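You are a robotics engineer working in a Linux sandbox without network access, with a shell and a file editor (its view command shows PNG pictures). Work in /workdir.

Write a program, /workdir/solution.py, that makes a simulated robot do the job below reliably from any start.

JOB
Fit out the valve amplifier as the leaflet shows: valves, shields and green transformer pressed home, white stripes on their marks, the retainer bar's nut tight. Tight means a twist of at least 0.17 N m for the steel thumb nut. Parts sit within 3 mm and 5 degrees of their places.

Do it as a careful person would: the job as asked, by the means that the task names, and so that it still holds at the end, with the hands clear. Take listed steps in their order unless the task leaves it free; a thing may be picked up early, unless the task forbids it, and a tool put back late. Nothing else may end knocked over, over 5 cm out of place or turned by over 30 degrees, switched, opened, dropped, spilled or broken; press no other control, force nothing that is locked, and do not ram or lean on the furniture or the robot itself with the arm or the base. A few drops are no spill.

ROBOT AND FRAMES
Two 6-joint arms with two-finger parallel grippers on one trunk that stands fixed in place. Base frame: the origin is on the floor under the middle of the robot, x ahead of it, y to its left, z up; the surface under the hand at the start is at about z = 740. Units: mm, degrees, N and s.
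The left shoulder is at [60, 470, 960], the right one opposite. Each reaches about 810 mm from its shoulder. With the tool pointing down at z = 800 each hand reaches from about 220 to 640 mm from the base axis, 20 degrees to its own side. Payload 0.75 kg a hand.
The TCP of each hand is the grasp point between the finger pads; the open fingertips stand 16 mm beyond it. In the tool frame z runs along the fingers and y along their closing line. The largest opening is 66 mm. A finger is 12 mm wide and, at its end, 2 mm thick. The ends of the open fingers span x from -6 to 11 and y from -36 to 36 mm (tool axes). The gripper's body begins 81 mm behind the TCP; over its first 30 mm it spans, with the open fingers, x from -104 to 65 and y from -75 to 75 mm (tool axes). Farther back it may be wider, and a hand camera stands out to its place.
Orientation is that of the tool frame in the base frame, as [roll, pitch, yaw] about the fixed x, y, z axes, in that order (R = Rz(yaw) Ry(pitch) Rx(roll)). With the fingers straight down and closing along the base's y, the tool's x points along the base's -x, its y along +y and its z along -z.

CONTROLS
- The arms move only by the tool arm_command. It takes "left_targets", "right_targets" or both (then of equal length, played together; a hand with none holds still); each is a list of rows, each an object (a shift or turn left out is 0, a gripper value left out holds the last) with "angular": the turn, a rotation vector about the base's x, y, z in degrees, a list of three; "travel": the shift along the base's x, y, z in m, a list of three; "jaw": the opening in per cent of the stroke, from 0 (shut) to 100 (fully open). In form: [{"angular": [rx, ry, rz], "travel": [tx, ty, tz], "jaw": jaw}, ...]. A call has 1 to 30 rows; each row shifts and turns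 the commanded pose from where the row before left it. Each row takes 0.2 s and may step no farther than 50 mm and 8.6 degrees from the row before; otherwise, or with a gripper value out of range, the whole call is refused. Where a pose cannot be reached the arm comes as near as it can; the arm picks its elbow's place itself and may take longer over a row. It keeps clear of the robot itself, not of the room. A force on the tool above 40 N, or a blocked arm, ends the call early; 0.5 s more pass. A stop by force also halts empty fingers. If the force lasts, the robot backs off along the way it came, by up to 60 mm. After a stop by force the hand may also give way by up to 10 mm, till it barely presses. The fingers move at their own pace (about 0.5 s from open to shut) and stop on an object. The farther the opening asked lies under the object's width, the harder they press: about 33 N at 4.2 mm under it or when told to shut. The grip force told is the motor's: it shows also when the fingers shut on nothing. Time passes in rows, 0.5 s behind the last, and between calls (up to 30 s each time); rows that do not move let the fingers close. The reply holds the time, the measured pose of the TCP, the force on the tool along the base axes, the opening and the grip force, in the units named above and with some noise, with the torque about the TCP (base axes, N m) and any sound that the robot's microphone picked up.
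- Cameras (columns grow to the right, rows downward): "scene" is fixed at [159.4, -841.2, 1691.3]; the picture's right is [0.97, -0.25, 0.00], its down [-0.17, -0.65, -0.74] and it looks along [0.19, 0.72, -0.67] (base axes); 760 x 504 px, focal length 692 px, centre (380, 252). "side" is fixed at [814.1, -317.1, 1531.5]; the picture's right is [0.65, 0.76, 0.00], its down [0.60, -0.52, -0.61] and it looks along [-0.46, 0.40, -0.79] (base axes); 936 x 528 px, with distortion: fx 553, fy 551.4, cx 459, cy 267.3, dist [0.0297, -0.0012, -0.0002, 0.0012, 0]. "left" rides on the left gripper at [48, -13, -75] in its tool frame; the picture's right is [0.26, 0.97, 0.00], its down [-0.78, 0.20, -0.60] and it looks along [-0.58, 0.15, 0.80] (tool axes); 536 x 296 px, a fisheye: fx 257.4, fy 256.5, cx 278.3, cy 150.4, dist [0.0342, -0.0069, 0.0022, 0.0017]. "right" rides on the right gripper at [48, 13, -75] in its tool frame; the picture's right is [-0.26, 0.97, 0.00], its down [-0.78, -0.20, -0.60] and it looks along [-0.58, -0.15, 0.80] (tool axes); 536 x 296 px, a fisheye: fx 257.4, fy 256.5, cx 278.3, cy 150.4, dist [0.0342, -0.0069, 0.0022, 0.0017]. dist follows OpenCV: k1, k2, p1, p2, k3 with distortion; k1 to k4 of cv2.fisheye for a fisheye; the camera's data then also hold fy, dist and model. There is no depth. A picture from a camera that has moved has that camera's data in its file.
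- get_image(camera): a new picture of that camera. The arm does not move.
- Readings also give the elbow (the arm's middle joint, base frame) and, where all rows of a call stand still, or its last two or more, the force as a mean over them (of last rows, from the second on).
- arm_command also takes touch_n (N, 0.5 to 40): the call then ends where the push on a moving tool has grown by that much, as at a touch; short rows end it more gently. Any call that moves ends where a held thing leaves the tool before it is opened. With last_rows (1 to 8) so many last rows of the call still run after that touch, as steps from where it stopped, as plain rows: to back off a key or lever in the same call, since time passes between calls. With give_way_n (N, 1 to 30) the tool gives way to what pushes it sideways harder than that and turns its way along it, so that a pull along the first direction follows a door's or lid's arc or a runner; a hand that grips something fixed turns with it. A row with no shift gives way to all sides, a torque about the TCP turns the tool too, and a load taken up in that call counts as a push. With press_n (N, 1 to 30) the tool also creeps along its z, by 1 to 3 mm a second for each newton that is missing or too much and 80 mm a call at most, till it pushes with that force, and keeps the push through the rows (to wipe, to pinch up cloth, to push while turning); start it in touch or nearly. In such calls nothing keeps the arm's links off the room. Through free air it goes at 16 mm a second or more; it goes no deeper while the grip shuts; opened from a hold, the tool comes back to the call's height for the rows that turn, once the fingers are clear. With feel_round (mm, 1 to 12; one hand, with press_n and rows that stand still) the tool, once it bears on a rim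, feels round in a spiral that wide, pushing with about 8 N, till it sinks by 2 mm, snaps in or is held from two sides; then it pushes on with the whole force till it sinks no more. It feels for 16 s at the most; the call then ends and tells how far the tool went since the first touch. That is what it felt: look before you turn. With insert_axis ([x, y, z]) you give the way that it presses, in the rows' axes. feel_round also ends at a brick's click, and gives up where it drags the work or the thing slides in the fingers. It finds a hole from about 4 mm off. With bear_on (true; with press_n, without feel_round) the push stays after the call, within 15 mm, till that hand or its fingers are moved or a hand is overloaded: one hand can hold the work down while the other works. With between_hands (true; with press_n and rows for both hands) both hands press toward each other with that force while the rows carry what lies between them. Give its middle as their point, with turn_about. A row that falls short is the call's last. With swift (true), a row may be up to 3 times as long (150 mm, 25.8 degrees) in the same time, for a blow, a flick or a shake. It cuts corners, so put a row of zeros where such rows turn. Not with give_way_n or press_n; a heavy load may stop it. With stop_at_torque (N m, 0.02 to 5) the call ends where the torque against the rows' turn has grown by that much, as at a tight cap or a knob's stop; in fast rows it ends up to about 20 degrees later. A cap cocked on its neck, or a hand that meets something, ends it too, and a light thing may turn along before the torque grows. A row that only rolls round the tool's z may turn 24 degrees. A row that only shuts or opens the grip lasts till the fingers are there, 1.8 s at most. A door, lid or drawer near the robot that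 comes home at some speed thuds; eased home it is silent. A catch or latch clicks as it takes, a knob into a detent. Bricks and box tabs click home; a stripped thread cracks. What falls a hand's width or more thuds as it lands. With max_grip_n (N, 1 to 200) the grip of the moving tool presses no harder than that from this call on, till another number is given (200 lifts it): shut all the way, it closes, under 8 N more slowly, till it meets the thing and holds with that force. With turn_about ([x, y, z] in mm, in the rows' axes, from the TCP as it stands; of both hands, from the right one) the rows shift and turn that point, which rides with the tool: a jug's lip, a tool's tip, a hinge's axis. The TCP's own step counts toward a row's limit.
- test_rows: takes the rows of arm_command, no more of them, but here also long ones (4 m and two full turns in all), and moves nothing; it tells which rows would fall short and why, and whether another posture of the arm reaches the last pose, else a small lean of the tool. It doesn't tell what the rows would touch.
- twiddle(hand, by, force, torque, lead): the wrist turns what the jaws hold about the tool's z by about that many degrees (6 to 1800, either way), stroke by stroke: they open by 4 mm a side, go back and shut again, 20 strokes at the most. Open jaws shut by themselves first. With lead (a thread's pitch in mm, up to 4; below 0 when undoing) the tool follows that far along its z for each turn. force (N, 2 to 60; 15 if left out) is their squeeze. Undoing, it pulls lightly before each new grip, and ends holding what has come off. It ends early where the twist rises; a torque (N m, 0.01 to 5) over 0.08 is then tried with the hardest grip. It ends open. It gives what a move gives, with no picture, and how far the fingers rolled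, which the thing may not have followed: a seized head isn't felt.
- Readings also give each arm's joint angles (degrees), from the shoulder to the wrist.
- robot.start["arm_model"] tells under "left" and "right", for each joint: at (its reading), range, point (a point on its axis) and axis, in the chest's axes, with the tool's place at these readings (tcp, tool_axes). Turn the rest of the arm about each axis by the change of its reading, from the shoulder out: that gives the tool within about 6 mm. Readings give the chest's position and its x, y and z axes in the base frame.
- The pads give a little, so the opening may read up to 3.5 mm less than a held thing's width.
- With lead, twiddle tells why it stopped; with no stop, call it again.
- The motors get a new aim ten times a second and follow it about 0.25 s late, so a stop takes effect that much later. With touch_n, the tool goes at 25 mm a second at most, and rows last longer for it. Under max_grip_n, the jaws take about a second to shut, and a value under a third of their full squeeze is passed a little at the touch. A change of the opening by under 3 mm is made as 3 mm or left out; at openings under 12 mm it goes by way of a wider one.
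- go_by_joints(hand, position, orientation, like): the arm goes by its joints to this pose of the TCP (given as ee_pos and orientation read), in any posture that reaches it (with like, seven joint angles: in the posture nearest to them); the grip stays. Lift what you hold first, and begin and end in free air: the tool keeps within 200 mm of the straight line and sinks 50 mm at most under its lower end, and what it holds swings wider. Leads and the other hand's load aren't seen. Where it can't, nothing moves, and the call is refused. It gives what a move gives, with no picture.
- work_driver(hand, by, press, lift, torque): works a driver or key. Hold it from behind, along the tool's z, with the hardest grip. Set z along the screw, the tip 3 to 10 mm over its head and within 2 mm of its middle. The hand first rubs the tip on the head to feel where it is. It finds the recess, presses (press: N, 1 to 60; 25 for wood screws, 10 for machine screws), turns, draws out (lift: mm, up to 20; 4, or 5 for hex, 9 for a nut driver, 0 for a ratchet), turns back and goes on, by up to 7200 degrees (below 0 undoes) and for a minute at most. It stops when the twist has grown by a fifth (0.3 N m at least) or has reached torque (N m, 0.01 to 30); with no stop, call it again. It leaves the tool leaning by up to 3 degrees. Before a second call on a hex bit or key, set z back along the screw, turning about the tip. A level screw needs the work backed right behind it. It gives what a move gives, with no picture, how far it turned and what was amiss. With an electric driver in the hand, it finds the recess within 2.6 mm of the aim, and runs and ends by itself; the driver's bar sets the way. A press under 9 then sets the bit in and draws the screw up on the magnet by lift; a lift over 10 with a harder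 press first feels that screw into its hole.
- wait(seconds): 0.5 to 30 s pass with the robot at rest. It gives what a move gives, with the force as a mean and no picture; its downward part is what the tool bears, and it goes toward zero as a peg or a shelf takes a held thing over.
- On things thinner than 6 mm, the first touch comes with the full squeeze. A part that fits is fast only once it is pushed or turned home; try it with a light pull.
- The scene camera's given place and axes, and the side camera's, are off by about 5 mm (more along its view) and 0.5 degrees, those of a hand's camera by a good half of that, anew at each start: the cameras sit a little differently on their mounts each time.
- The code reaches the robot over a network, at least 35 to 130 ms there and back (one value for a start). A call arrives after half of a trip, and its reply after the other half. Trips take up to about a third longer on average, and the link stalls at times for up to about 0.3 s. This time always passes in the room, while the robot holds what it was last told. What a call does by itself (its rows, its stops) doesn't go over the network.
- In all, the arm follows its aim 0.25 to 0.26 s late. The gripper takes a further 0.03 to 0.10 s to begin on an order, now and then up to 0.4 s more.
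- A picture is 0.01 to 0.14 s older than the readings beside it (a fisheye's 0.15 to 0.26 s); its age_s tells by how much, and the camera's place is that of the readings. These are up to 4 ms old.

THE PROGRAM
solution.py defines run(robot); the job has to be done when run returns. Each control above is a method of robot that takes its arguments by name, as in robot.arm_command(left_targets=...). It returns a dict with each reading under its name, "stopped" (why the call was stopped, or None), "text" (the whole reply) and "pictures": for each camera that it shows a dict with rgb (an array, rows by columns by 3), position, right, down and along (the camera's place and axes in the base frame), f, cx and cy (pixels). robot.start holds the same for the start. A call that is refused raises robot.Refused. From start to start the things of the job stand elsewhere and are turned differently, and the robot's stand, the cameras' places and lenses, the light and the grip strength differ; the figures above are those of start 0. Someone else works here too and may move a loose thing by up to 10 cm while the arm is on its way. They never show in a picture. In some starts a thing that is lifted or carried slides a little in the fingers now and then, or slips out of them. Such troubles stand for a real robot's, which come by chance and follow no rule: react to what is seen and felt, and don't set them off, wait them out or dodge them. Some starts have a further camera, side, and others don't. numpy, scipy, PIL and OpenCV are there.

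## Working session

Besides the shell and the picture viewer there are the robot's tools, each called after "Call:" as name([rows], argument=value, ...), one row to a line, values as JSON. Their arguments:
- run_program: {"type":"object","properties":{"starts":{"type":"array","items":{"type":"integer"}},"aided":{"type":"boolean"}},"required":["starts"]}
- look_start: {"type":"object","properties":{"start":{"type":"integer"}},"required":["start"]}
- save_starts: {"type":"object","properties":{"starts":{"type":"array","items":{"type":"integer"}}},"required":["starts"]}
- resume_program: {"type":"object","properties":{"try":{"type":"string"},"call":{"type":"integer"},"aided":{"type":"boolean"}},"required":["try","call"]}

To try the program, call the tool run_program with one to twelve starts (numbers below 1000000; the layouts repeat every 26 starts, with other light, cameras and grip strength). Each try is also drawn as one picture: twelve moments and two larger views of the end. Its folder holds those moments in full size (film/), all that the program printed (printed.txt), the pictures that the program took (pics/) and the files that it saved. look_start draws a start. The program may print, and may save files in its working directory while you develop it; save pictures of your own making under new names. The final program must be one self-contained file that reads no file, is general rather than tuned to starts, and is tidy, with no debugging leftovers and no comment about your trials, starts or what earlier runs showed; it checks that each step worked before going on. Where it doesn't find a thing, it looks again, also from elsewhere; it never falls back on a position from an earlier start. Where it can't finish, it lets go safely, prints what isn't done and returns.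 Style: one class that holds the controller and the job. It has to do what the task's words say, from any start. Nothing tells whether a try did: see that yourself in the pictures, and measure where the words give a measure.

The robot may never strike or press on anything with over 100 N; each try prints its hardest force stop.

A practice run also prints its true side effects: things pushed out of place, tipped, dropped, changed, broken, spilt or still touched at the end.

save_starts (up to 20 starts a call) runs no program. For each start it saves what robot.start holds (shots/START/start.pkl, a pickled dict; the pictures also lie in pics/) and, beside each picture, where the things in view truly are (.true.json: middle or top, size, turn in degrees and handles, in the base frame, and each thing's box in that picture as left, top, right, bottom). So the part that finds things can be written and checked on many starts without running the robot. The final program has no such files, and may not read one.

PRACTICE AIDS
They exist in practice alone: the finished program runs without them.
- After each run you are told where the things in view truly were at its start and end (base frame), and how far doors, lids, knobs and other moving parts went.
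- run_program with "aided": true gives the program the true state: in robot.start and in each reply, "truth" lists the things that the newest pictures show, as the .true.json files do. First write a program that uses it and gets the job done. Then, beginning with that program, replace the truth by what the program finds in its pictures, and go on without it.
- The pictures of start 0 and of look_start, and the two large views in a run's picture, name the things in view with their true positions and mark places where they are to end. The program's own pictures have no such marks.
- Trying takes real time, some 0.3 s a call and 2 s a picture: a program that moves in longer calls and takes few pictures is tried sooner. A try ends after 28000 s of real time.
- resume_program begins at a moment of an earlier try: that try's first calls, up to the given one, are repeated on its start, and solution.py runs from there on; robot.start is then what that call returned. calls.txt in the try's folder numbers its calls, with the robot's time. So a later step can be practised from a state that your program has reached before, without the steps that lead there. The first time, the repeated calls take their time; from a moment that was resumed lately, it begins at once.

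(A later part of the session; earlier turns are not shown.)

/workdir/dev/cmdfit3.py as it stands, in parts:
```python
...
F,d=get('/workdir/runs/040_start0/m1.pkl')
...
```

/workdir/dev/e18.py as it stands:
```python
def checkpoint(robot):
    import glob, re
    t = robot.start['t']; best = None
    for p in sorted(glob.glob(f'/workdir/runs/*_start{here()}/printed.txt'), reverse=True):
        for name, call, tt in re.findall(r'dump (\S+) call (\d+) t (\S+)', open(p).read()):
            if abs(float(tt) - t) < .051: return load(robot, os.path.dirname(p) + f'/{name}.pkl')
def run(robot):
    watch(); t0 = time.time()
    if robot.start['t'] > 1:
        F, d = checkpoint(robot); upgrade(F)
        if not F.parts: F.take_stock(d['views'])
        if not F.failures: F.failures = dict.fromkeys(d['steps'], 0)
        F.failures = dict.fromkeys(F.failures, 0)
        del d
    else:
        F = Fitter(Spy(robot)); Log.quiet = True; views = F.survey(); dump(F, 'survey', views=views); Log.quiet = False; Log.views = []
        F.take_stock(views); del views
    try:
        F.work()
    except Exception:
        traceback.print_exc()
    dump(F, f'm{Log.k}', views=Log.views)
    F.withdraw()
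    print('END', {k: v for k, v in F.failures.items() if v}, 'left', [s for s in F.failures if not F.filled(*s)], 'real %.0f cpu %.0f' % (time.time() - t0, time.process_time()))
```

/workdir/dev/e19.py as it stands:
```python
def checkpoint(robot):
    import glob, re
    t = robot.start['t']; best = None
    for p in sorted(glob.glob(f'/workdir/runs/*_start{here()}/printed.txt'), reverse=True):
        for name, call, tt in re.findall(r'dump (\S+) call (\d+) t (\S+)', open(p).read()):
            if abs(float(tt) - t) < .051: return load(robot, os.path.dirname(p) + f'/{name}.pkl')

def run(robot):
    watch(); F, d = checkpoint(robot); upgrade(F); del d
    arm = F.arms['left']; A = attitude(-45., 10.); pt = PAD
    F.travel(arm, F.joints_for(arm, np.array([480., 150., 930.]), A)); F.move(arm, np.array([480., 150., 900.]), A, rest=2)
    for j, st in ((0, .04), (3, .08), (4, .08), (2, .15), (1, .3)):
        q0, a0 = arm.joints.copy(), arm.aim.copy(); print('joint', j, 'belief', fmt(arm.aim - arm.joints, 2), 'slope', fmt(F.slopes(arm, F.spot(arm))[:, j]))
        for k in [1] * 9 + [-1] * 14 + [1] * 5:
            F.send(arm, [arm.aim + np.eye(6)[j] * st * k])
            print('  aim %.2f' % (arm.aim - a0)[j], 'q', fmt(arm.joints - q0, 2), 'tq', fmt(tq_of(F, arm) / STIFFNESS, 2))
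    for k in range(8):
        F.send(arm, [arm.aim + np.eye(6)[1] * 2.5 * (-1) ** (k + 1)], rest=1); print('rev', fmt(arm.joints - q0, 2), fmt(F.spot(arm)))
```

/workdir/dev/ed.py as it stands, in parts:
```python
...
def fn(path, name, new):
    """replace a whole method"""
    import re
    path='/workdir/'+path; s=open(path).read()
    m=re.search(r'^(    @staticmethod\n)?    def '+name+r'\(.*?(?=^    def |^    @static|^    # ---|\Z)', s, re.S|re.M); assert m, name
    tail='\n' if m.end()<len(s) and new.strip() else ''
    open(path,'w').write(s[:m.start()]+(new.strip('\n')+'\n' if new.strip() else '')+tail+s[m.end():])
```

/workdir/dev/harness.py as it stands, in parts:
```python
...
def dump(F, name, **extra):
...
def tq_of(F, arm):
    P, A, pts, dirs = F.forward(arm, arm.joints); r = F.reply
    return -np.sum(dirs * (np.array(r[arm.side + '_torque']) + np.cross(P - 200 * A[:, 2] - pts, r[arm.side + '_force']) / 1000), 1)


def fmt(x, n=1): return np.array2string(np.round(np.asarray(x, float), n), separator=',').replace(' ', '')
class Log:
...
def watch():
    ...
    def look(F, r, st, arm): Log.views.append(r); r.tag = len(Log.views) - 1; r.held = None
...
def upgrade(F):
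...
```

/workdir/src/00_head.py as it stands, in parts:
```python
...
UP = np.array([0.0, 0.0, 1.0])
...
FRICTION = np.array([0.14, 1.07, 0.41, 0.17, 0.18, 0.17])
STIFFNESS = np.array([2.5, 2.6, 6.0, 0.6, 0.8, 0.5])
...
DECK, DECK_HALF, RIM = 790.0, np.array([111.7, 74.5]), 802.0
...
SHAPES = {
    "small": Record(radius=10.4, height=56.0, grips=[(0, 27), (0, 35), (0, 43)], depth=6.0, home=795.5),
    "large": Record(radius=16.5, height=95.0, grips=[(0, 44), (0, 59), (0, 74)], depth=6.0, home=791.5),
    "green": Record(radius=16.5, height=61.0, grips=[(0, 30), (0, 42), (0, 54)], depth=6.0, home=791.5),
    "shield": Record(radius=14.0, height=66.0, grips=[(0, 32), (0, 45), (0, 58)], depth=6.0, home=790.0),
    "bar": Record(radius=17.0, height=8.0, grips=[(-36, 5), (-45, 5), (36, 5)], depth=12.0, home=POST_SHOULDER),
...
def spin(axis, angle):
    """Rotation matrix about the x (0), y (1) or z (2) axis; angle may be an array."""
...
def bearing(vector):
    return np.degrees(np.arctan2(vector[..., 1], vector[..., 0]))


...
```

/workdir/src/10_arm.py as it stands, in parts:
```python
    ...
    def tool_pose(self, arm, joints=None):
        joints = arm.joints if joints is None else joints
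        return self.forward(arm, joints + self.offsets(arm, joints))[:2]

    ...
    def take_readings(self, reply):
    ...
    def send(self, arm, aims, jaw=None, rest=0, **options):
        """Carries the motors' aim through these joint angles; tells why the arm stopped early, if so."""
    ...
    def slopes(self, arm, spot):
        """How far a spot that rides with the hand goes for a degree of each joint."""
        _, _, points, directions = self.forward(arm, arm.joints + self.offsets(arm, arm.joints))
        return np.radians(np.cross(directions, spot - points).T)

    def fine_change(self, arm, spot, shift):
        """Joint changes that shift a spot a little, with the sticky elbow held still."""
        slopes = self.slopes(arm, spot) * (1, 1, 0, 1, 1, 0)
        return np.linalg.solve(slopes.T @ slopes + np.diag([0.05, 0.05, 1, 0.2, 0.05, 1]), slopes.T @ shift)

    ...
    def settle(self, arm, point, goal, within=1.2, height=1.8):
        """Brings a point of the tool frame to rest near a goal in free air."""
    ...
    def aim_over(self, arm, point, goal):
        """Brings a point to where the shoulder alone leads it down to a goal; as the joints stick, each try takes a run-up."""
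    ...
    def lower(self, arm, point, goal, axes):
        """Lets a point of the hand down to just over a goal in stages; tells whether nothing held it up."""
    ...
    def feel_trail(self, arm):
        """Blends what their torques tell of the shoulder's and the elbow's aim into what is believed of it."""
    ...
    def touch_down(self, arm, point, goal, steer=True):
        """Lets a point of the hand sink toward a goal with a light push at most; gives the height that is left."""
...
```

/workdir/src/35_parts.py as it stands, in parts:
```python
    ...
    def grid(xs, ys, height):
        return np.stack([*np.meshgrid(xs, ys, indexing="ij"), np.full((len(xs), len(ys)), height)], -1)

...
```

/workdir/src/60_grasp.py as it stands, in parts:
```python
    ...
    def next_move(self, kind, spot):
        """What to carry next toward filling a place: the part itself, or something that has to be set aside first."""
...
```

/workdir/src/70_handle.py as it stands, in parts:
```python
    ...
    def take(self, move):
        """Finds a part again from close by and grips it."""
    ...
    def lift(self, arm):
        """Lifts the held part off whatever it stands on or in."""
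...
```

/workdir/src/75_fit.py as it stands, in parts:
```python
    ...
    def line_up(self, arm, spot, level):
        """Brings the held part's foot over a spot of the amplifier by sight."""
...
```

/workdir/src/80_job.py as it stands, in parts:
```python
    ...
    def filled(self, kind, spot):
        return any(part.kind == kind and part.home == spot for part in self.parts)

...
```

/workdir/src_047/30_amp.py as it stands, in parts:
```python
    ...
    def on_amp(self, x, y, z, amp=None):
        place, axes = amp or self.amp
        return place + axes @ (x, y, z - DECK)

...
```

```bash
cd /workdir; cut -c1-130 runs/050_start43/printed.txt
```

```text
joint 0 belief [-0.02,1.15,0.22,-0.05,-0.12,0.25] slope [-5.5,-7.3,0.]
  aim 0.04 q [-0.01,-0.02,0.11,0.,-0.09,-0.02] tq [-0.16,0.41,0.17,0.15,-0.36,-0.02]
  aim 0.08 q [-0.02,0.02,0.07,-0.01,0.01,-0.02] tq [0.07,0.59,0.14,0.1,-0.16,0.07]
  aim 0.12 q [-0.01,0.02,0.12,-0.01,-0.04,-0.01] tq [0.07,0.66,0.13,0.03,-0.23,0.05]
  aim 0.16 q [-0.01,0.01,0.16,-0.01,-0.08,-0.] tq [-0.03,0.46,0.06,0.06,-0.03,0.14]
  aim 0.20 q [-0.01,0.01,0.16,-0.01,-0.08,-0.] tq [0.11,0.69,0.11,0.08,-0.02,0.09]
  aim 0.24 q [0.01,0.07,0.09,-0.02,0.04,0.01] tq [0.18,0.68,0.14,0.07,-0.11,0.09]
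  aim 0.28 q [0.01,0.07,0.13,-0.03,-0.01,0.02] tq [0.09,0.51,0.12,0.05,-0.19,0.06]
  aim 0.32 q [0.02,0.05,0.25,-0.04,-0.1,0.14] tq [0.12,0.44,0.24,0.03,-0.45,0.07]
  aim 0.36 q [0.11,0.04,0.3,-0.06,-0.15,0.22] tq [0.2,0.74,0.13,0.02,-0.32,0.03]
  aim 0.32 q [0.13,0.09,0.25,-0.06,-0.14,0.25] tq [0.13,0.76,0.11,-0.02,-0.24,0.03]
  aim 0.28 q [0.14,0.08,0.3,-0.06,-0.18,0.26] tq [-0.15,0.55,0.14,0.07,-0.17,0.06]
  aim 0.24 q [0.11,0.15,0.21,0.04,-0.05,0.18] tq [0.03,0.63,0.13,0.1,-0.13,-0.02]
  aim 0.20 q [0.11,0.16,0.22,0.04,-0.07,0.18] tq [-0.16,0.44,0.,0.04,0.2,-0.04]
  aim 0.16 q [0.1,0.12,0.29,0.04,-0.11,0.17] tq [-0.08,0.52,-0.,0.03,0.15,0.03]
  aim 0.12 q [0.1,0.12,0.29,0.04,-0.11,0.17] tq [0.09,0.54,-0.09,0.08,0.26,0.06]
  aim 0.08 q [0.08,0.13,0.29,0.05,-0.11,0.15] tq [-0.16,0.54,-0.1,0.04,0.2,-0.02]
  aim 0.04 q [0.08,0.13,0.3,0.05,-0.12,0.15] tq [-0.25,0.29,0.02,0.05,0.02,0.01]
  aim 0.00 q [0.07,0.13,0.33,0.05,-0.15,0.14] tq [-0.3,0.3,0.04,0.06,-0.02,-0.06]
  aim -0.04 q [0.07,0.13,0.34,0.05,-0.16,0.14] tq [-0.06,0.28,0.04,-0.,-0.05,-0.]
  aim -0.08 q [0.07,0.2,0.25,0.04,-0.05,0.14] tq [-0.28,0.39,0.04,0.07,-0.04,-0.01]
  aim -0.12 q [0.02,0.21,0.23,-0.05,-0.04,0.04] tq [-0.06,0.35,-0.06,0.07,0.29,0.02]
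  aim -0.16 q [-0.05,0.21,0.26,-0.04,-0.07,-0.04] tq [-0.16,0.46,0.03,0.05,-0.06,-0.01]
  aim -0.20 q [-0.05,0.21,0.27,-0.04,-0.08,-0.04] tq [-0.23,0.31,0.06,0.04,0.1,-0.03]
  aim -0.16 q [-0.07,0.25,0.26,-0.03,-0.11,-0.06] tq [-0.19,0.2,0.03,0.08,0.07,0.06]
  aim -0.12 q [-0.08,0.25,0.29,-0.03,-0.14,-0.07] tq [-0.21,0.3,0.07,0.05,-0.04,-0.05]
  aim -0.08 q [-0.09,0.25,0.33,-0.03,-0.18,-0.09] tq [-0.15,0.1,0.22,0.09,-0.27,0.05]
  aim -0.04 q [-0.13,0.3,0.26,0.08,-0.05,-0.17] tq [0.04,0.25,0.23,0.03,-0.23,0.05]
  aim 0.00 q [-0.11,0.27,0.32,0.08,-0.08,-0.16] tq [-0.14,0.26,0.07,0.03,-0.24,0.05]
joint 3 belief [0.09,0.88,-0.1,-0.12,-0.04,0.4] slope [-1.9,-2.6,0.1]
  aim 0.08 q [0.,0.01,0.01,0.,-0.02,-0.] tq [-0.04,0.43,-0.06,0.15,-0.02,0.16]
  aim 0.16 q [0.01,0.02,-0.01,-0.,-0.01,0.01] tq [0.19,0.43,-0.04,0.01,-0.05,0.02]
  aim 0.24 q [0.01,0.02,-0.01,-0.,-0.01,0.01] tq [0.05,0.42,-0.03,0.1,-0.01,0.04]
  aim 0.32 q [0.06,0.03,-0.,0.26,0.1,0.24] tq [0.,0.36,-0.25,0.16,0.35,0.12]
  aim 0.40 q [0.02,0.04,-0.02,0.38,0.11,0.15] tq [0.02,0.71,-0.2,0.13,0.38,0.14]
  aim 0.48 q [0.02,0.06,-0.07,0.37,0.15,0.15] tq [-0.36,0.54,-0.18,0.16,0.38,0.2]
  aim 0.56 q [0.04,0.07,-0.09,0.32,0.26,0.39] tq [0.01,0.36,-0.2,0.14,0.41,0.1]
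  aim 0.64 q [0.04,0.09,-0.15,0.32,0.29,0.39] tq [0.03,0.49,-0.13,0.13,0.38,0.16]
  aim 0.72 q [0.05,0.1,-0.17,0.32,0.3,0.4] tq [0.01,0.48,-0.14,0.14,0.35,0.12]
  aim 0.64 q [0.04,0.11,-0.21,0.32,0.33,0.39] tq [0.02,0.52,-0.04,0.15,0.01,0.18]
  aim 0.56 q [0.05,0.13,-0.22,0.32,0.32,0.4] tq [-0.07,0.52,-0.,0.09,0.07,0.1]
  aim 0.48 q [0.05,0.13,-0.22,0.32,0.32,0.4] tq [0.11,0.56,-0.02,0.1,0.01,0.08]
  aim 0.40 q [0.06,0.11,-0.19,0.32,0.31,0.41] tq [-0.13,0.45,-0.23,0.04,0.37,0.06]
  aim 0.32 q [0.05,0.13,-0.22,0.32,0.32,0.4] tq [-0.02,0.53,-0.19,0.09,0.36,0.11]
  aim 0.24 q [0.06,0.13,-0.25,0.32,0.34,0.41] tq [-0.01,0.34,0.04,0.13,-0.14,0.04]
  aim 0.16 q [0.05,0.13,-0.22,0.32,0.32,0.4] tq [-0.17,0.38,0.05,0.1,-0.17,0.09]
  aim 0.08 q [0.04,0.18,-0.28,0.03,0.09,0.42] tq [-0.01,0.13,0.14,-0.09,-0.45,-0.04]
  aim 0.00 q [0.02,0.15,-0.23,0.02,0.38,0.31] tq [0.01,0.35,-0.12,-0.1,0.38,0.05]
  aim -0.08 q [0.03,0.12,-0.18,0.01,0.36,0.33] tq [0.13,0.36,-0.22,-0.14,0.34,-0.09]
  aim -0.16 q [0.03,0.13,-0.22,0.01,0.39,0.32] tq [0.13,0.42,-0.19,-0.08,0.33,-0.06]
  aim -0.24 q [0.03,0.16,-0.26,0.01,0.41,0.32] tq [0.09,0.34,-0.17,-0.14,0.34,-0.05]
  aim -0.32 q [0.02,0.16,-0.26,-0.28,0.18,0.35] tq [0.14,0.,0.18,-0.1,-0.31,0.1]
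  aim -0.40 q [0.03,0.15,-0.22,-0.28,0.13,0.35] tq [0.22,0.,0.14,-0.07,-0.38,-0.01]
  aim -0.32 q [0.03,0.23,-0.32,-0.29,0.26,0.36] tq [0.15,0.23,0.18,-0.09,-0.4,-0.05]
  aim -0.24 q [0.03,0.21,-0.26,-0.29,0.23,0.36] tq [0.12,-0.11,0.12,-0.1,-0.38,0.06]
  aim -0.16 q [0.05,0.17,-0.17,-0.29,0.17,0.38] tq [0.07,0.3,-0.08,0.18,0.11,0.09]
  aim -0.08 q [0.06,0.18,-0.18,-0.29,0.17,0.39] tq [-0.03,0.2,0.08,0.06,-0.13,-0.03]
  aim 0.00 q [0.06,0.19,-0.17,-0.29,0.15,0.39] tq [-0.,0.32,-0.02,0.17,0.04,0.02]
joint 4 belief [0.03,0.69,0.07,0.17,-0.19,0.01] slope [-2.9,2.1,-0.5]
  aim 0.08 q [0.,0.,0.,0.,0.,0.] tq [0.15,0.5,-0.02,0.18,0.04,0.06]
  aim 0.16 q [0.01,-0.01,0.04,-0.,-0.03,0.01] tq [-0.02,0.31,0.15,0.15,-0.17,0.08]
  aim 0.24 q [0.01,0.07,0.03,-0.01,0.,0.01] tq [0.,-0.07,0.23,0.05,-0.38,-0.02]
  aim 0.32 q [-0.04,0.02,0.24,0.1,-0.05,-0.09] tq [0.1,0.1,0.2,0.07,-0.19,0.04]
  aim 0.40 q [-0.03,0.01,0.28,0.1,-0.08,-0.08] tq [-0.02,0.16,0.06,0.13,0.23,0.13]
  aim 0.48 q [-0.02,0.08,0.14,0.21,0.1,-0.21] tq [-0.17,0.08,0.08,0.09,0.33,0.01]
  aim 0.56 q [-0.06,0.03,0.25,0.51,0.38,-0.39] tq [-0.09,0.1,-0.01,0.18,0.19,0.17]
  aim 0.64 q [-0.06,0.02,0.28,0.49,0.35,-0.29] tq [-0.06,0.17,0.03,0.16,-0.06,0.03]
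  aim 0.72 q [-0.1,0.03,0.12,0.45,1.01,-0.39] tq [0.01,0.45,-0.32,-0.12,0.36,-0.08]
  aim 0.64 q [-0.1,0.03,0.07,0.45,1.05,-0.39] tq [0.12,0.48,-0.29,-0.12,0.34,-0.04]
  aim 0.56 q [-0.06,0.11,-0.08,0.4,0.61,-0.33] tq [-0.13,0.38,0.11,-0.04,-0.4,-0.08]
  aim 0.48 q [-0.06,0.06,0.05,0.41,0.44,-0.34] tq [-0.06,0.21,0.13,0.04,-0.38,0.01]
  aim 0.40 q [-0.06,0.11,-0.,0.4,0.54,-0.33] tq [-0.06,0.27,0.14,-0.09,-0.36,-0.05]
  aim 0.32 q [-0.06,0.11,-0.,0.4,0.54,-0.33] tq [-0.02,0.28,-0.14,-0.12,0.1,-0.08]
  aim 0.24 q [-0.07,0.12,-0.03,0.4,0.56,-0.34] tq [0.14,0.24,-0.11,-0.03,0.16,-0.07]
  aim 0.16 q [-0.06,0.07,0.07,0.41,0.41,-0.34] tq [0.22,0.28,-0.07,-0.04,0.08,-0.]
  aim 0.08 q [-0.07,0.08,0.03,0.41,0.43,-0.35] tq [-0.01,0.57,-0.26,-0.1,0.38,-0.02]
  aim 0.00 q [-0.06,0.12,-0.12,0.35,0.13,-0.32] tq [-0.06,0.15,0.06,-0.06,-0.39,-0.07]
  aim -0.08 q [-0.06,0.14,-0.13,0.35,0.13,-0.31] tq [-0.04,0.1,0.1,-0.06,-0.38,0.03]
  aim -0.16 q [-0.06,0.14,-0.12,0.35,0.11,-0.31] tq [0.12,0.32,-0.01,-0.08,-0.19,-0.02]
  aim -0.24 q [-0.06,0.14,-0.12,0.35,0.11,-0.31] tq [-0.02,0.47,0.01,-0.04,-0.16,0.02]
  aim -0.32 q [-0.06,0.16,-0.15,0.35,0.12,-0.32] tq [-0.03,0.25,-0.03,-0.12,-0.14,-0.05]
  aim -0.40 q [-0.06,0.16,-0.15,0.35,0.12,-0.32] tq [0.01,0.39,-0.02,-0.14,-0.14,-0.07]
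  aim -0.32 q [-0.05,0.17,-0.17,0.35,0.13,-0.31] tq [0.09,0.22,-0.01,0.04,-0.19,-0.]
  aim -0.24 q [-0.05,0.18,-0.16,0.35,0.12,-0.31] tq [0.01,0.2,-0.03,-0.08,-0.13,-0.06]
  aim -0.16 q [-0.06,0.13,-0.06,0.36,-0.03,-0.33] tq [-0.05,0.33,0.,-0.03,-0.12,-0.01]
  aim -0.08 q [-0.06,0.13,-0.06,0.36,-0.03,-0.33] tq [-0.08,0.13,0.01,-0.12,-0.26,-0.05]
  aim 0.00 q [-0.06,0.15,-0.07,0.36,-0.04,-0.32] tq [-0.19,0.05,0.23,-0.05,-0.38,-0.04]
joint 2 belief [0.08,0.54,0.15,-0.19,-0.16,0.33] slope [-4.2,3.1,-5.5]
  aim 0.15 q [-0.01,-0.,0.35,0.01,-0.34,-0.02] tq [0.11,0.06,0.25,-0.04,-0.35,-0.04]
  aim 0.30 q [-0.06,0.,0.3,-0.03,0.2,-0.14] tq [-0.06,0.36,-0.09,-0.1,0.34,-0.02]
  aim 0.45 q [-0.05,-0.01,0.34,-0.03,0.17,-0.13] tq [0.05,0.09,0.12,-0.16,-0.27,-0.08]
  aim 0.60 q [-0.05,0.01,0.35,-0.02,0.05,-0.15] tq [0.01,0.27,0.24,-0.17,-0.35,-0.1]
  aim 0.75 q [-0.02,-0.04,0.89,-0.05,-0.25,-0.11] tq [0.19,-0.09,0.21,-0.11,-0.4,-0.02]
  aim 0.90 q [-0.01,0.01,0.96,-0.06,-0.27,-0.1] tq [-0.13,0.09,0.05,0.11,0.11,0.06]
  aim 1.05 q [-0.,-0.02,1.11,-0.21,-0.11,-0.03] tq [0.23,-0.07,0.06,-0.11,0.34,-0.03]
  aim 1.20 q [0.01,0.02,1.05,-0.22,0.01,-0.] tq [0.13,0.06,0.14,-0.12,0.23,0.02]
  aim 1.35 q [0.01,0.02,1.36,-0.25,-0.1,0.] tq [-0.15,-0.06,0.18,-0.1,-0.26,0.01]
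  aim 1.20 q [0.,0.05,1.32,-0.2,0.12,0.27] tq [0.12,0.17,-0.13,0.1,0.34,-0.01]
  aim 1.05 q [0.01,0.05,1.29,-0.2,0.15,0.28] tq [0.11,0.21,-0.15,0.08,0.34,0.01]
  aim 0.90 q [-0.,0.06,1.28,-0.18,-0.05,0.26] tq [0.18,-0.13,0.04,-0.08,-0.36,-0.08]
  aim 0.75 q [0.01,0.07,1.26,-0.18,-0.04,0.27] tq [0.01,-0.11,-0.2,-0.11,0.18,-0.05]
  aim 0.60 q [0.02,0.03,0.96,-0.17,0.19,0.29] tq [-0.19,0.17,-0.29,-0.05,0.39,0.01]
  aim 0.45 q [0.02,0.05,0.9,-0.16,0.14,0.28] tq [0.03,0.03,-0.08,-0.05,-0.37,-0.]
  aim 0.30 q [0.05,0.06,0.7,-0.25,0.12,0.35] tq [-0.16,0.14,-0.34,-0.06,0.28,-0.04]
  aim 0.15 q [0.05,0.11,0.58,-0.26,0.19,0.35] tq [0.08,0.14,-0.23,-0.06,0.09,0.03]
  aim 0.00 q [0.04,0.09,0.1,-0.22,0.39,0.34] tq [0.12,0.22,-0.3,-0.05,0.29,0.04]
  aim -0.15 q [0.05,0.08,0.08,-0.2,0.22,0.33] tq [0.1,0.21,0.02,-0.07,-0.31,0.01]
  aim -0.30 q [0.04,0.07,0.1,-0.2,0.21,0.32] tq [-0.21,0.21,-0.11,-0.01,-0.12,-0.01]
  aim -0.45 q [0.04,0.05,0.11,-0.19,0.13,0.32] tq [0.05,0.27,-0.28,-0.12,-0.03,-0.08]
  aim -0.60 q [0.08,0.12,-0.21,-0.3,0.26,0.42] tq [-0.15,0.23,-0.28,-0.04,0.18,-0.02]
  aim -0.75 q [0.04,0.07,-0.57,-0.24,0.38,0.26] tq [-0.23,0.31,-0.28,-0.07,0.35,-0.04]
  aim -0.60 q [0.04,0.1,-0.62,-0.24,0.4,0.26] tq [-0.07,0.2,0.04,-0.07,-0.26,-0.04]
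  aim -0.45 q [0.06,0.05,-0.33,-0.24,-0.05,0.37] tq [0.02,-0.02,0.25,-0.13,-0.37,-0.02]
  aim -0.30 q [0.07,0.08,-0.36,-0.25,0.05,0.38] tq [0.02,0.,0.23,0.09,-0.03,0.02]
  aim -0.15 q [0.07,0.11,-0.22,-0.26,-0.02,0.39] tq [-0.02,-0.08,0.22,0.14,-0.37,0.07]
  aim 0.00 q [0.07,0.02,0.07,-0.26,-0.22,0.38] tq [-0.14,0.04,0.21,0.13,-0.1,-0.01]
joint 1 belief [0.01,0.51,0.08,0.07,0.06,-0.05] slope [-1.,0.8,-9.2]
  aim 0.30 q [-0.03,0.07,0.,-0.01,0.23,-0.13] tq [0.03,0.31,-0.07,-0.13,0.31,-0.03]
  aim 0.60 q [-0.01,0.09,0.,-0.05,0.31,0.01] tq [-0.06,0.7,-0.11,0.1,0.28,0.01]
  aim 0.90 q [-0.04,0.24,0.08,0.08,0.2,-0.18] tq [0.15,0.68,-0.04,-0.11,0.29,-0.1]
  aim 1.20 q [0.01,0.61,0.09,0.12,0.31,-0.16] tq [-0.2,0.63,-0.15,0.17,0.32,0.04]
  aim 1.50 q [-0.03,0.88,-0.01,0.23,0.27,-0.25] tq [-0.08,0.75,0.06,0.19,-0.38,0.09]
  aim 1.80 q [-0.02,1.32,-0.09,0.31,0.31,-0.37] tq [-0.14,0.79,-0.14,0.14,0.13,-0.03]
  aim 2.10 q [-0.06,1.33,-0.07,0.32,0.29,-0.41] tq [-0.07,0.57,0.13,-0.13,-0.41,-0.15]
  aim 2.40 q [-0.01,1.81,-0.01,0.23,0.44,-0.34] tq [-0.11,0.68,-0.14,-0.06,0.37,-0.03]
  aim 2.70 q [-0.03,1.98,-0.07,0.22,0.42,-0.35] tq [0.03,0.65,0.04,-0.03,-0.39,-0.02]
  aim 2.40 q [-0.04,1.96,-0.01,0.22,0.39,-0.36] tq [-0.21,0.34,-0.17,-0.06,0.38,-0.01]
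  aim 2.10 q [-0.02,2.,-0.27,0.08,0.89,-0.37] tq [-0.03,0.39,-0.18,-0.09,-0.24,-0.02]
  aim 1.80 q [-0.01,1.97,-0.29,-0.04,0.52,0.08] tq [0.12,0.05,0.16,-0.08,-0.38,-0.06]
  aim 1.50 q [-0.01,1.98,-0.28,-0.04,0.51,0.08] tq [0.02,0.03,-0.05,-0.12,0.39,-0.04]
  aim 1.20 q [-0.01,1.97,-0.29,-0.04,0.52,0.08] tq [0.01,-0.27,0.08,-0.03,0.09,-0.]
  aim 0.90 q [-0.05,1.94,-0.13,0.2,0.33,-0.06] tq [-0.14,-0.96,0.13,0.1,-0.08,-0.01]
  aim 0.60 q [-0.03,1.96,-0.18,0.08,0.44,0.01] tq [0.2,-1.02,0.06,-0.09,-0.14,-0.04]
  aim 0.30 q [-0.,1.84,-0.07,-0.02,0.35,0.08] tq [-0.03,-1.55,0.19,0.07,-0.38,0.06]
  aim 0.00 q [-0.05,1.82,-0.06,0.08,0.46,-0.01] tq [0.17,-1.29,-0.1,0.11,0.33,0.09]
  aim -0.30 q [-0.08,1.2,0.02,0.07,0.19,-0.03] tq [0.01,-1.23,0.23,-0.03,-0.26,-0.01]
  aim -0.60 q [-0.04,1.07,0.07,0.06,0.26,0.02] tq [-0.16,-1.34,-0.04,-0.08,0.36,0.02]
  aim -0.90 q [-0.03,0.7,0.03,0.29,0.4,0.03] tq [-0.28,-1.21,0.14,0.1,-0.35,0.02]
  aim -1.20 q [-0.02,0.45,0.02,-0.01,0.43,0.08] tq [0.15,-1.32,0.07,-0.14,-0.18,-0.01]
  aim -1.50 q [-0.05,0.24,0.02,0.35,0.48,-0.11] tq [0.02,-1.45,-0.09,0.16,-0.14,0.]
  aim -1.20 q [-0.05,0.17,0.03,0.27,0.32,-0.07] tq [0.01,-0.85,-0.01,-0.11,0.3,-0.1]
  aim -0.90 q [-0.04,0.1,0.23,0.18,-0.02,-0.03] tq [0.16,-1.08,0.22,-0.08,-0.36,-0.03]
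  aim -0.60 q [-0.03,0.11,0.14,0.14,0.36,0.01] tq [0.06,-0.39,-0.21,-0.07,0.32,-0.04]
  aim -0.30 q [-0.03,0.09,0.15,0.15,0.27,0.] tq [-0.15,-0.46,0.05,-0.03,-0.44,-0.04]
  aim 0.00 q [-0.05,0.1,0.22,-0.07,0.18,0.08] tq [0.21,0.02,-0.2,-0.08,0.33,-0.01]
rev [-0.02,-0.78,0.18,0.13,0.31,0.03] [477.1,153.6,892.8]
rev [-0.04,-0.49,0.01,0.,0.48,-0.03] [477.4,154.1,891.]
rev [-0.02,-0.83,-0.02,0.07,0.25,-0.04] [478.3,153.,894.4]
rev [-0.05,-0.56,-0.05,0.24,0.34,-0.05] [477.7,153.,892.1]
rev [-0.01,-0.64,-0.06,0.13,0.52,-0.05] [477.3,153.3,892.8]
rev [0.06,-0.55,-0.11,-0.,0.36,0.17] [477.7,152.7,892.3]
rev [0.06,-0.64,-0.05,-0.01,0.49,0.18] [477.2,153.1,892.7]
rev [0.06,-0.7,0.,0.05,0.1,0.04] [478.1,152.3,893.2]
```

```bash
cd /workdir/dev; export PYTHONPATH=$PYTHONPATH:.; cat > /tmp/p.py <<'E'
from ed import *
fn('src/10_arm.py','hop','''
    def hop(self, arm, point, goal):
        """Sets a point down on a rim again and again, each time nearer to the likeliest spot not yet tried; tells whether it dropped."""
        cells, level = goal + self.grid(*[np.arange(-2.4, 2.5, 0.3)] * 2, 0.0), goal[2] - 1.5
        chance = np.exp(-0.7 * np.sum((cells - goal) ** 2, axis=-1))
        for _ in range(20):
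            if self.touch_down(arm, point, np.append(goal[:2], level - 2.0), False) < 0.6:
                return True
            here = self.spot(arm, point)
            chance, level = chance * (1.0 - 0.8 * np.exp(-2.0 * np.sum((cells - here)[..., :2] ** 2, axis=-1))), here[2]
            self.target = cells.reshape(-1, 3)[ndimage.gaussian_filter(chance, 1.0).argmax()]
            miss = (self.target - here) * (1, 1, 0)
            self.feel_trail(arm)
            aim = arm.aim + self.fine_change(arm, here, 0.7 * miss / max(np.linalg.norm(miss), 1.0))
            aim[1] = arm.joints[1] - FRICTION[1] + 2.0 / self.slopes(arm, here)[2, 1]
            self.send(arm, [aim], rest=1)
        return False
''')
E
python3 /tmp/p.py
python3 - <<'E'
s=open('e18.py').read()
head=s[:s.index('def run(robot)')]
open('e19.py','w').write(head+'''
def run(robot):
    watch(); F, d = checkpoint(robot); upgrade(F); del d
    spot = next(s for k, s in F.failures if k == 'shield' and not F.filled(k, s))
    move = F.next_move('shield', spot); arm = move.arm; F.take(move); F.lift(arm)
    part, shoulder = arm.holds, SHAPES["small"].home + SHAPES["small"].height - 5.5
    F.line_up(arm, spot, shoulder + 3.0)
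    point, axes, rim = part.inside[0], F.tool_pose(arm)[1], F.on_amp(*spot, RIM, arm.amp)
    F.aim_over(arm, point, F.on_amp(*spot, shoulder, arm.amp))
    F.touch_down(arm, point, F.on_amp(*spot, shoulder - 2.0, arm.amp), False)
    R = spin(2, bearing(axes[:, 1]) - 90); F.target = None
    def tr(o):
        keep = (arm.joints, F.reply); F.take_readings(o)
        print('      ', F.robot.n, 'foot', fmt((F.spot(arm, point) - rim) @ R), 'tq1 %.1f' % (tq_of(F, arm) / STIFFNESS)[1], fmt((F.target - rim) @ R) if F.target is not None else ''); arm.joints, F.reply = keep
    F.robot.trace = tr; rng = np.random.default_rng(1); pics = []
    for k in range(7):
        print('TRIAL'); F.target = None
        F.lower(arm, point, rim + 2.0 * UP, axes)
        s = F.slopes(arm, rim)[:, 1]
        F.settle(arm, point, rim + s / s[2] * (F.spot(arm, point) - rim)[2], 0.6, 2.5)
        print('HOP', F.hop(arm, point, rim)); F.target = None
        if k < 2: pics.append(F.look(arm))
        F.move(arm, rim + 30 * UP - axes @ point, axes, 6.0, rest=2)
    dump(F, 'x', views=pics)
''')
E
python3 build.py e19.py
```

```text
(no output)
```

Call:
resume_program(try="048_start43", call=416, aided=true)

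```text
start 43: the program ran to its end; ended at 841 s after 106 calls; force stops 0; side effects: va shield0 is still touched; picture: runs/051_start43/film.png
truly, at the start (base frame, mm): valve amplifier middle [473.0, 109.0, 822.0], turned -174.0 degrees; retainer bar middle [307.0, -128.0, 756.0], turned -90.0 degrees; large valve middle [458.0, -164.0, 798.0], turned -121.0 degrees; large valve middle [441.0, -33.0, 787.0], turned 54.0 degrees; small valve middle [582.0, -27.0, 768.0], turned 15.0 degrees; small valve middle [530.0, -227.0, 752.0], turned 7.0 degrees; small valve middle [276.0, -202.0, 768.0], turned 148.0 degrees; green transformer middle [257.0, -64.0, 770.0], turned -90.0 degrees; valve shield middle [298.0, 24.0, 773.0], turned 148.0 degrees; valve shield middle [287.0, 90.0, 773.0], turned 113.0 degrees; valve shield middle [314.0, 158.0, 773.0], turned 152.0 degrees; steel thumb nut middle [305.0, -35.0, 747.0], turned -117.0 degrees; wooden rest middle [307.0, -128.0, 746.0], turned 0.0 degrees; valve rack middle [456.0, -134.0, 751.0], turned -86.0 degrees; orange block middle [410.0, 263.0, 765.0], turned -94.0 degrees; short cream block middle [330.0, 263.0, 752.0], turned -90.0 degrees
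truly, at the end (base frame, mm): valve amplifier middle [473.0, 109.0, 822.0], turned -174.0 degrees; retainer bar middle [307.0, -128.0, 756.0], turned -90.0 degrees; large valve middle [404.0, 61.0, 840.0], turned -173.0 degrees; large valve middle [477.0, 69.0, 840.0], turned -172.0 degrees; small valve middle [494.0, 153.0, 824.0], turned 34.0 degrees; small valve middle [546.0, 159.0, 824.0], turned -53.0 degrees; small valve middle [442.0, 148.0, 824.0], turned -131.0 degrees; green transformer middle [389.0, 142.0, 823.0], turned -173.0 degrees; valve shield middle [493.0, 154.0, 859.0], turned -70.0 degrees; valve shield middle [287.0, 90.0, 773.0], turned 113.0 degrees; valve shield middle [442.0, 148.0, 823.0], turned 161.0 degrees; steel thumb nut middle [305.0, -35.0, 747.0], turned -117.0 degrees; orange block middle [490.0, 263.0, 765.0], turned -88.0 degrees; tall brown block middle [570.0, 263.0, 790.0], turned -86.0 degrees; orange block middle [410.0, 263.0, 765.0], turned -94.0 degrees; tall brown block middle [490.0, 337.0, 790.0], turned -97.0 degrees
3]
HOP True
       475 foot [-0.5,1.1,26.3] tq1 -1.3 
TRIAL
       476 foot [-0.6,-0.2,11.3] tq1 0.7 
       477 foot [0.2,1.2,5.6] tq1 0.6 
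       478 foot [0.9,-0.6,4.4] tq1 0.6 
       479 foot [0.3,-0.8,4.1] tq1 0.6 
  #479 settle(2) MISS [-0.6,0.5,-1.5]
       480 foot [-0.3,0.1,-2.2] tq1 0.8 
       481 foot [-0.3,-0.1,-6.2] tq1 0.9 
  #481 touch_down(2) [-0.2,-0.2,-2.7]
HOP True
       482 foot [-0.6,1.,25.6] tq1 -1.5 
TRIAL
       483 foot [0.6,0.4,11.2] tq1 0.7 
       484 foot [-0.8,0.8,4.4] tq1 0.6 
       485 foot [-0.1,0.4,2.4] tq1 0.1 
       486 foot [0.2,0.7,2.4] tq1 -1.5 
       487 foot [0.1,0.5,2.7] tq1 -1.0 
       488 foot [-0.,-1.1,3.] tq1 -1.0 
       489 foot [0.5,-2.,2.3] tq1 0.7 
       490 foot [0.3,-1.8,1.] tq1 2.1 
       491 foot [0.2,-1.9,1.] tq1 1.6 
       492 foot [0.4,-2.,0.8] tq1 2.1 
  #492 touch_down(4) [1.3,-1.6,4.3]
       493 foot [0.5,-1.9,1.8] tq1 -1.5 [0.,0.,0.]
       494 foot [-0.3,-1.7,0.7] tq1 1.3 [0.,0.,0.]
       495 foot [-0.5,-1.8,0.7] tq1 1.5 [0.,0.,0.]
       496 foot [-0.3,-1.8,0.6] tq1 2.0 [0.,0.,0.]
  #496 touch_down(3) [0.5,-1.7,1.8]
       497 foot [-0.6,-1.5,1.6] tq1 -1.3 [0.,0.,0.]
       498 foot [-0.9,-0.9,0.8] tq1 1.5 [0.,0.,0.]
       499 foot [-0.9,-0.9,0.8] tq1 2.0 [0.,0.,0.]
  #499 touch_down(2) [-0.4,-1.2,2.2]
       500 foot [-0.1,-2.,3.8] tq1 -1.3 [0.,0.,0.]
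       501 foot [-1.,-1.4,3.] tq1 1.0 [0.,0.,0.]
       502 foot [-0.7,-0.3,-2.8] tq1 1.0 [0.,0.,0.]
  #502 touch_down(2) [-0.5,-0.6,-1.6]
HOP True
       503 foot [-0.1,0.,27.7] tq1 -1.4 
TRIAL
       504 foot [0.6,-0.7,15.2] tq1 0.8 
       505 foot [-0.8,-0.1,4.1] tq1 0.8 
       506 foot [-0.8,0.,3.8] tq1 0.7 
       507 foot [0.4,-0.8,3.7] tq1 0.7 
       508 foot [0.7,-1.4,1.2] tq1 1.3 
       509 foot [0.8,-1.3,1.2] tq1 1.8 
       510 foot [1.5,-1.1,0.8] tq1 1.8 
  #510 touch_down(3) [1.8,-0.3,4.3]
       511 foot [1.4,-0.8,2.5] tq1 -1.7 [0.,0.,0.]
       512 foot [0.5,0.1,0.3] tq1 1.2 [0.,0.,0.]
       513 foot [0.3,0.,0.2] tq1 1.3 [0.,0.,0.]
       514 foot [0.1,0.1,-4.9] tq1 0.8 [0.,0.,0.]
  #514 touch_down(3) [0.,0.1,-3.7]
HOP True
       515 foot [-0.3,1.2,25.7] tq1 -1.6 
TRIAL
       516 foot [-0.8,0.3,11.4] tq1 0.5 
       517 foot [0.5,-1.,5.] tq1 0.7 
       518 foot [0.7,0.7,0.9] tq1 1.2 
       519 foot [0.4,0.3,-1.5] tq1 0.8 
       520 foot [0.3,0.3,-2.5] tq1 1.1 
       521 foot [0.2,0.2,-3.4] tq1 1.0 
  #521 touch_down(4) [0.1,0.2,0.1]
HOP True
       522 foot [-0.2,1.5,24.4] tq1 -1.5 
dump x call 522 t 841.0
```

```bash
cd /workdir; cut -c1-130 runs/051_start43/printed.txt | grep -v "touch_down\|inspect" | sed 's/^ *//; s/ foot//' | tr '\n' ';' | sed 's/TRIAL/\nTRIAL/g'
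```

```text
#416 next_move(0) ==== shield (-26.0, -41.0): shield at [298.,24.,739.] left merit 9.1 lean 5 head -111 h 32 aside None t 694;#419 confirm(0) v0 score 1.18 moved [-0.6,0.5,0.9] z 739.9 tilt [-0.1,-0.3];#425 confirm(0) v1 score 1.19 moved [-0.,0.1,-0.4] z 739.5 tilt [-0.2,-0.5];#432 sight_again(0) fit 0.94 share 0.88 n 29 off [0.3,1.,-1.2] [0.6,-0.2,-0.4] | true-est (tool x,y,z) [-0.8,-0.5,-0.6] tilt 1 e;#434 sight_again(0) fit 0.91 share 0.83 n 54 off [0.1,1.1,-1.5] [0.9,-1.7,-1.] | true-est (tool x,y,z) [-2.4,0.6,0.2] tilt 1 est;#437 settle(2) MISS [-0.6,1.2,-2.3];#441 aim_over(4) [1.,-0.4,9.6];
TRIAL;445 [-0.8,1.3,25.1] tq1 0.6 ;446 [-0.1,-1.2,8.8] tq1 0.6 ;447 [-0.5,0.1,4.1] tq1 0.5 ;448 [0.4,0.2,1.5] tq1 0.9 ;449 [-0.,-0.1,3.1] tq1 -1.5 ;450 [-0.1,-0.2,3.4] tq1 -1.0 ;#450 settle(3) MISS [-0.9,0.6,-0.7];451 [0.1,-0.7,1.7] tq1 0.7 ;452 [-0.6,0.3,-2.7] tq1 0.6 ;453 [-0.9,0.,-5.5] tq1 1.0 ;HOP True;455 [-0.7,1.4,26.6] tq1 -1.2 ;
TRIAL;456 [-1.,1.3,12.8] tq1 0.8 ;457 [1.1,0.3,4.1] tq1 0.6 ;458 [1.1,0.2,3.7] tq1 0.7 ;459 [0.8,-0.9,3.5] tq1 0.7 ;460 [0.5,-0.5,1.6] tq1 1.2 ;461 [0.7,-0.7,1.5] tq1 1.6 ;HEARD 462 ['heard: pop'];462 [1.6,-1.6,0.9] tq1 1.7 ;SUSPECTS [('small', (-26.0, -41.0))];HEARD 463 ['heard: snap'];463 [0.6,-1.3,1.3] tq1 -1.4 [0.,0.,0.];464 [0.3,-0.5,0.4] tq1 0.9 [0.,0.,0.];465 [0.2,-0.3,-2.6] tq1 0.8 [0.,0.,0.];HOP True;467 [1.,-0.1,27.8] tq1 -1.4 ;
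TRIAL;468 [0.7,-1.5,16.] tq1 0.6 ;469 [-0.2,0.6,6.5] tq1 0.7 ;470 [0.2,-0.1,5.5] tq1 0.6 ;471 [0.9,-1.2,5.1] tq1 0.6 ;472 [-0.,-0.9,0.6] tq1 1.0 ;473 [-0.1,-0.,-2.9] tq1 0.9 ;474 [-0.1,-0.1,-4.8] tq1 0.7 ;HOP True;475 [-0.5,1.1,26.3] tq1 -1.3 ;
TRIAL;476 [-0.6,-0.2,11.3] tq1 0.7 ;477 [0.2,1.2,5.6] tq1 0.6 ;478 [0.9,-0.6,4.4] tq1 0.6 ;479 [0.3,-0.8,4.1] tq1 0.6 ;#479 settle(2) MISS [-0.6,0.5,-1.5];480 [-0.3,0.1,-2.2] tq1 0.8 ;481 [-0.3,-0.1,-6.2] tq1 0.9 ;HOP True;482 [-0.6,1.,25.6] tq1 -1.5 ;
TRIAL;483 [0.6,0.4,11.2] tq1 0.7 ;484 [-0.8,0.8,4.4] tq1 0.6 ;485 [-0.1,0.4,2.4] tq1 0.1 ;486 [0.2,0.7,2.4] tq1 -1.5 ;487 [0.1,0.5,2.7] tq1 -1.0 ;488 [-0.,-1.1,3.] tq1 -1.0 ;489 [0.5,-2.,2.3] tq1 0.7 ;490 [0.3,-1.8,1.] tq1 2.1 ;491 [0.2,-1.9,1.] tq1 1.6 ;492 [0.4,-2.,0.8] tq1 2.1 ;493 [0.5,-1.9,1.8] tq1 -1.5 [0.,0.,0.];494 [-0.3,-1.7,0.7] tq1 1.3 [0.,0.,0.];495 [-0.5,-1.8,0.7] tq1 1.5 [0.,0.,0.];496 [-0.3,-1.8,0.6] tq1 2.0 [0.,0.,0.];497 [-0.6,-1.5,1.6] tq1 -1.3 [0.,0.,0.];498 [-0.9,-0.9,0.8] tq1 1.5 [0.,0.,0.];499 [-0.9,-0.9,0.8] tq1 2.0 [0.,0.,0.];500 [-0.1,-2.,3.8] tq1 -1.3 [0.,0.,0.];501 [-1.,-1.4,3.] tq1 1.0 [0.,0.,0.];502 [-0.7,-0.3,-2.8] tq1 1.0 [0.,0.,0.];HOP True;503 [-0.1,0.,27.7] tq1 -1.4 ;
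TRIAL;504 [0.6,-0.7,15.2] tq1 0.8 ;505 [-0.8,-0.1,4.1] tq1 0.8 ;506 [-0.8,0.,3.8] tq1 0.7 ;507 [0.4,-0.8,3.7] tq1 0.7 ;508 [0.7,-1.4,1.2] tq1 1.3 ;509 [0.8,-1.3,1.2] tq1 1.8 ;510 [1.5,-1.1,0.8] tq1 1.8 ;511 [1.4,-0.8,2.5] tq1 -1.7 [0.,0.,0.];512 [0.5,0.1,0.3] tq1 1.2 [0.,0.,0.];513 [0.3,0.,0.2] tq1 1.3 [0.,0.,0.];514 [0.1,0.1,-4.9] tq1 0.8 [0.,0.,0.];HOP True;515 [-0.3,1.2,25.7] tq1 -1.6 ;
TRIAL;516 [-0.8,0.3,11.4] tq1 0.5 ;517 [0.5,-1.,5.] tq1 0.7 ;518 [0.7,0.7,0.9] tq1 1.2 ;519 [0.4,0.3,-1.5] tq1 0.8 ;520 [0.3,0.3,-2.5] tq1 1.1 ;521 [0.2,0.2,-3.4] tq1 1.0 ;HOP True;522 [-0.2,1.5,24.4] tq1 -1.5 ;dump x call 522 t 841.0;
```

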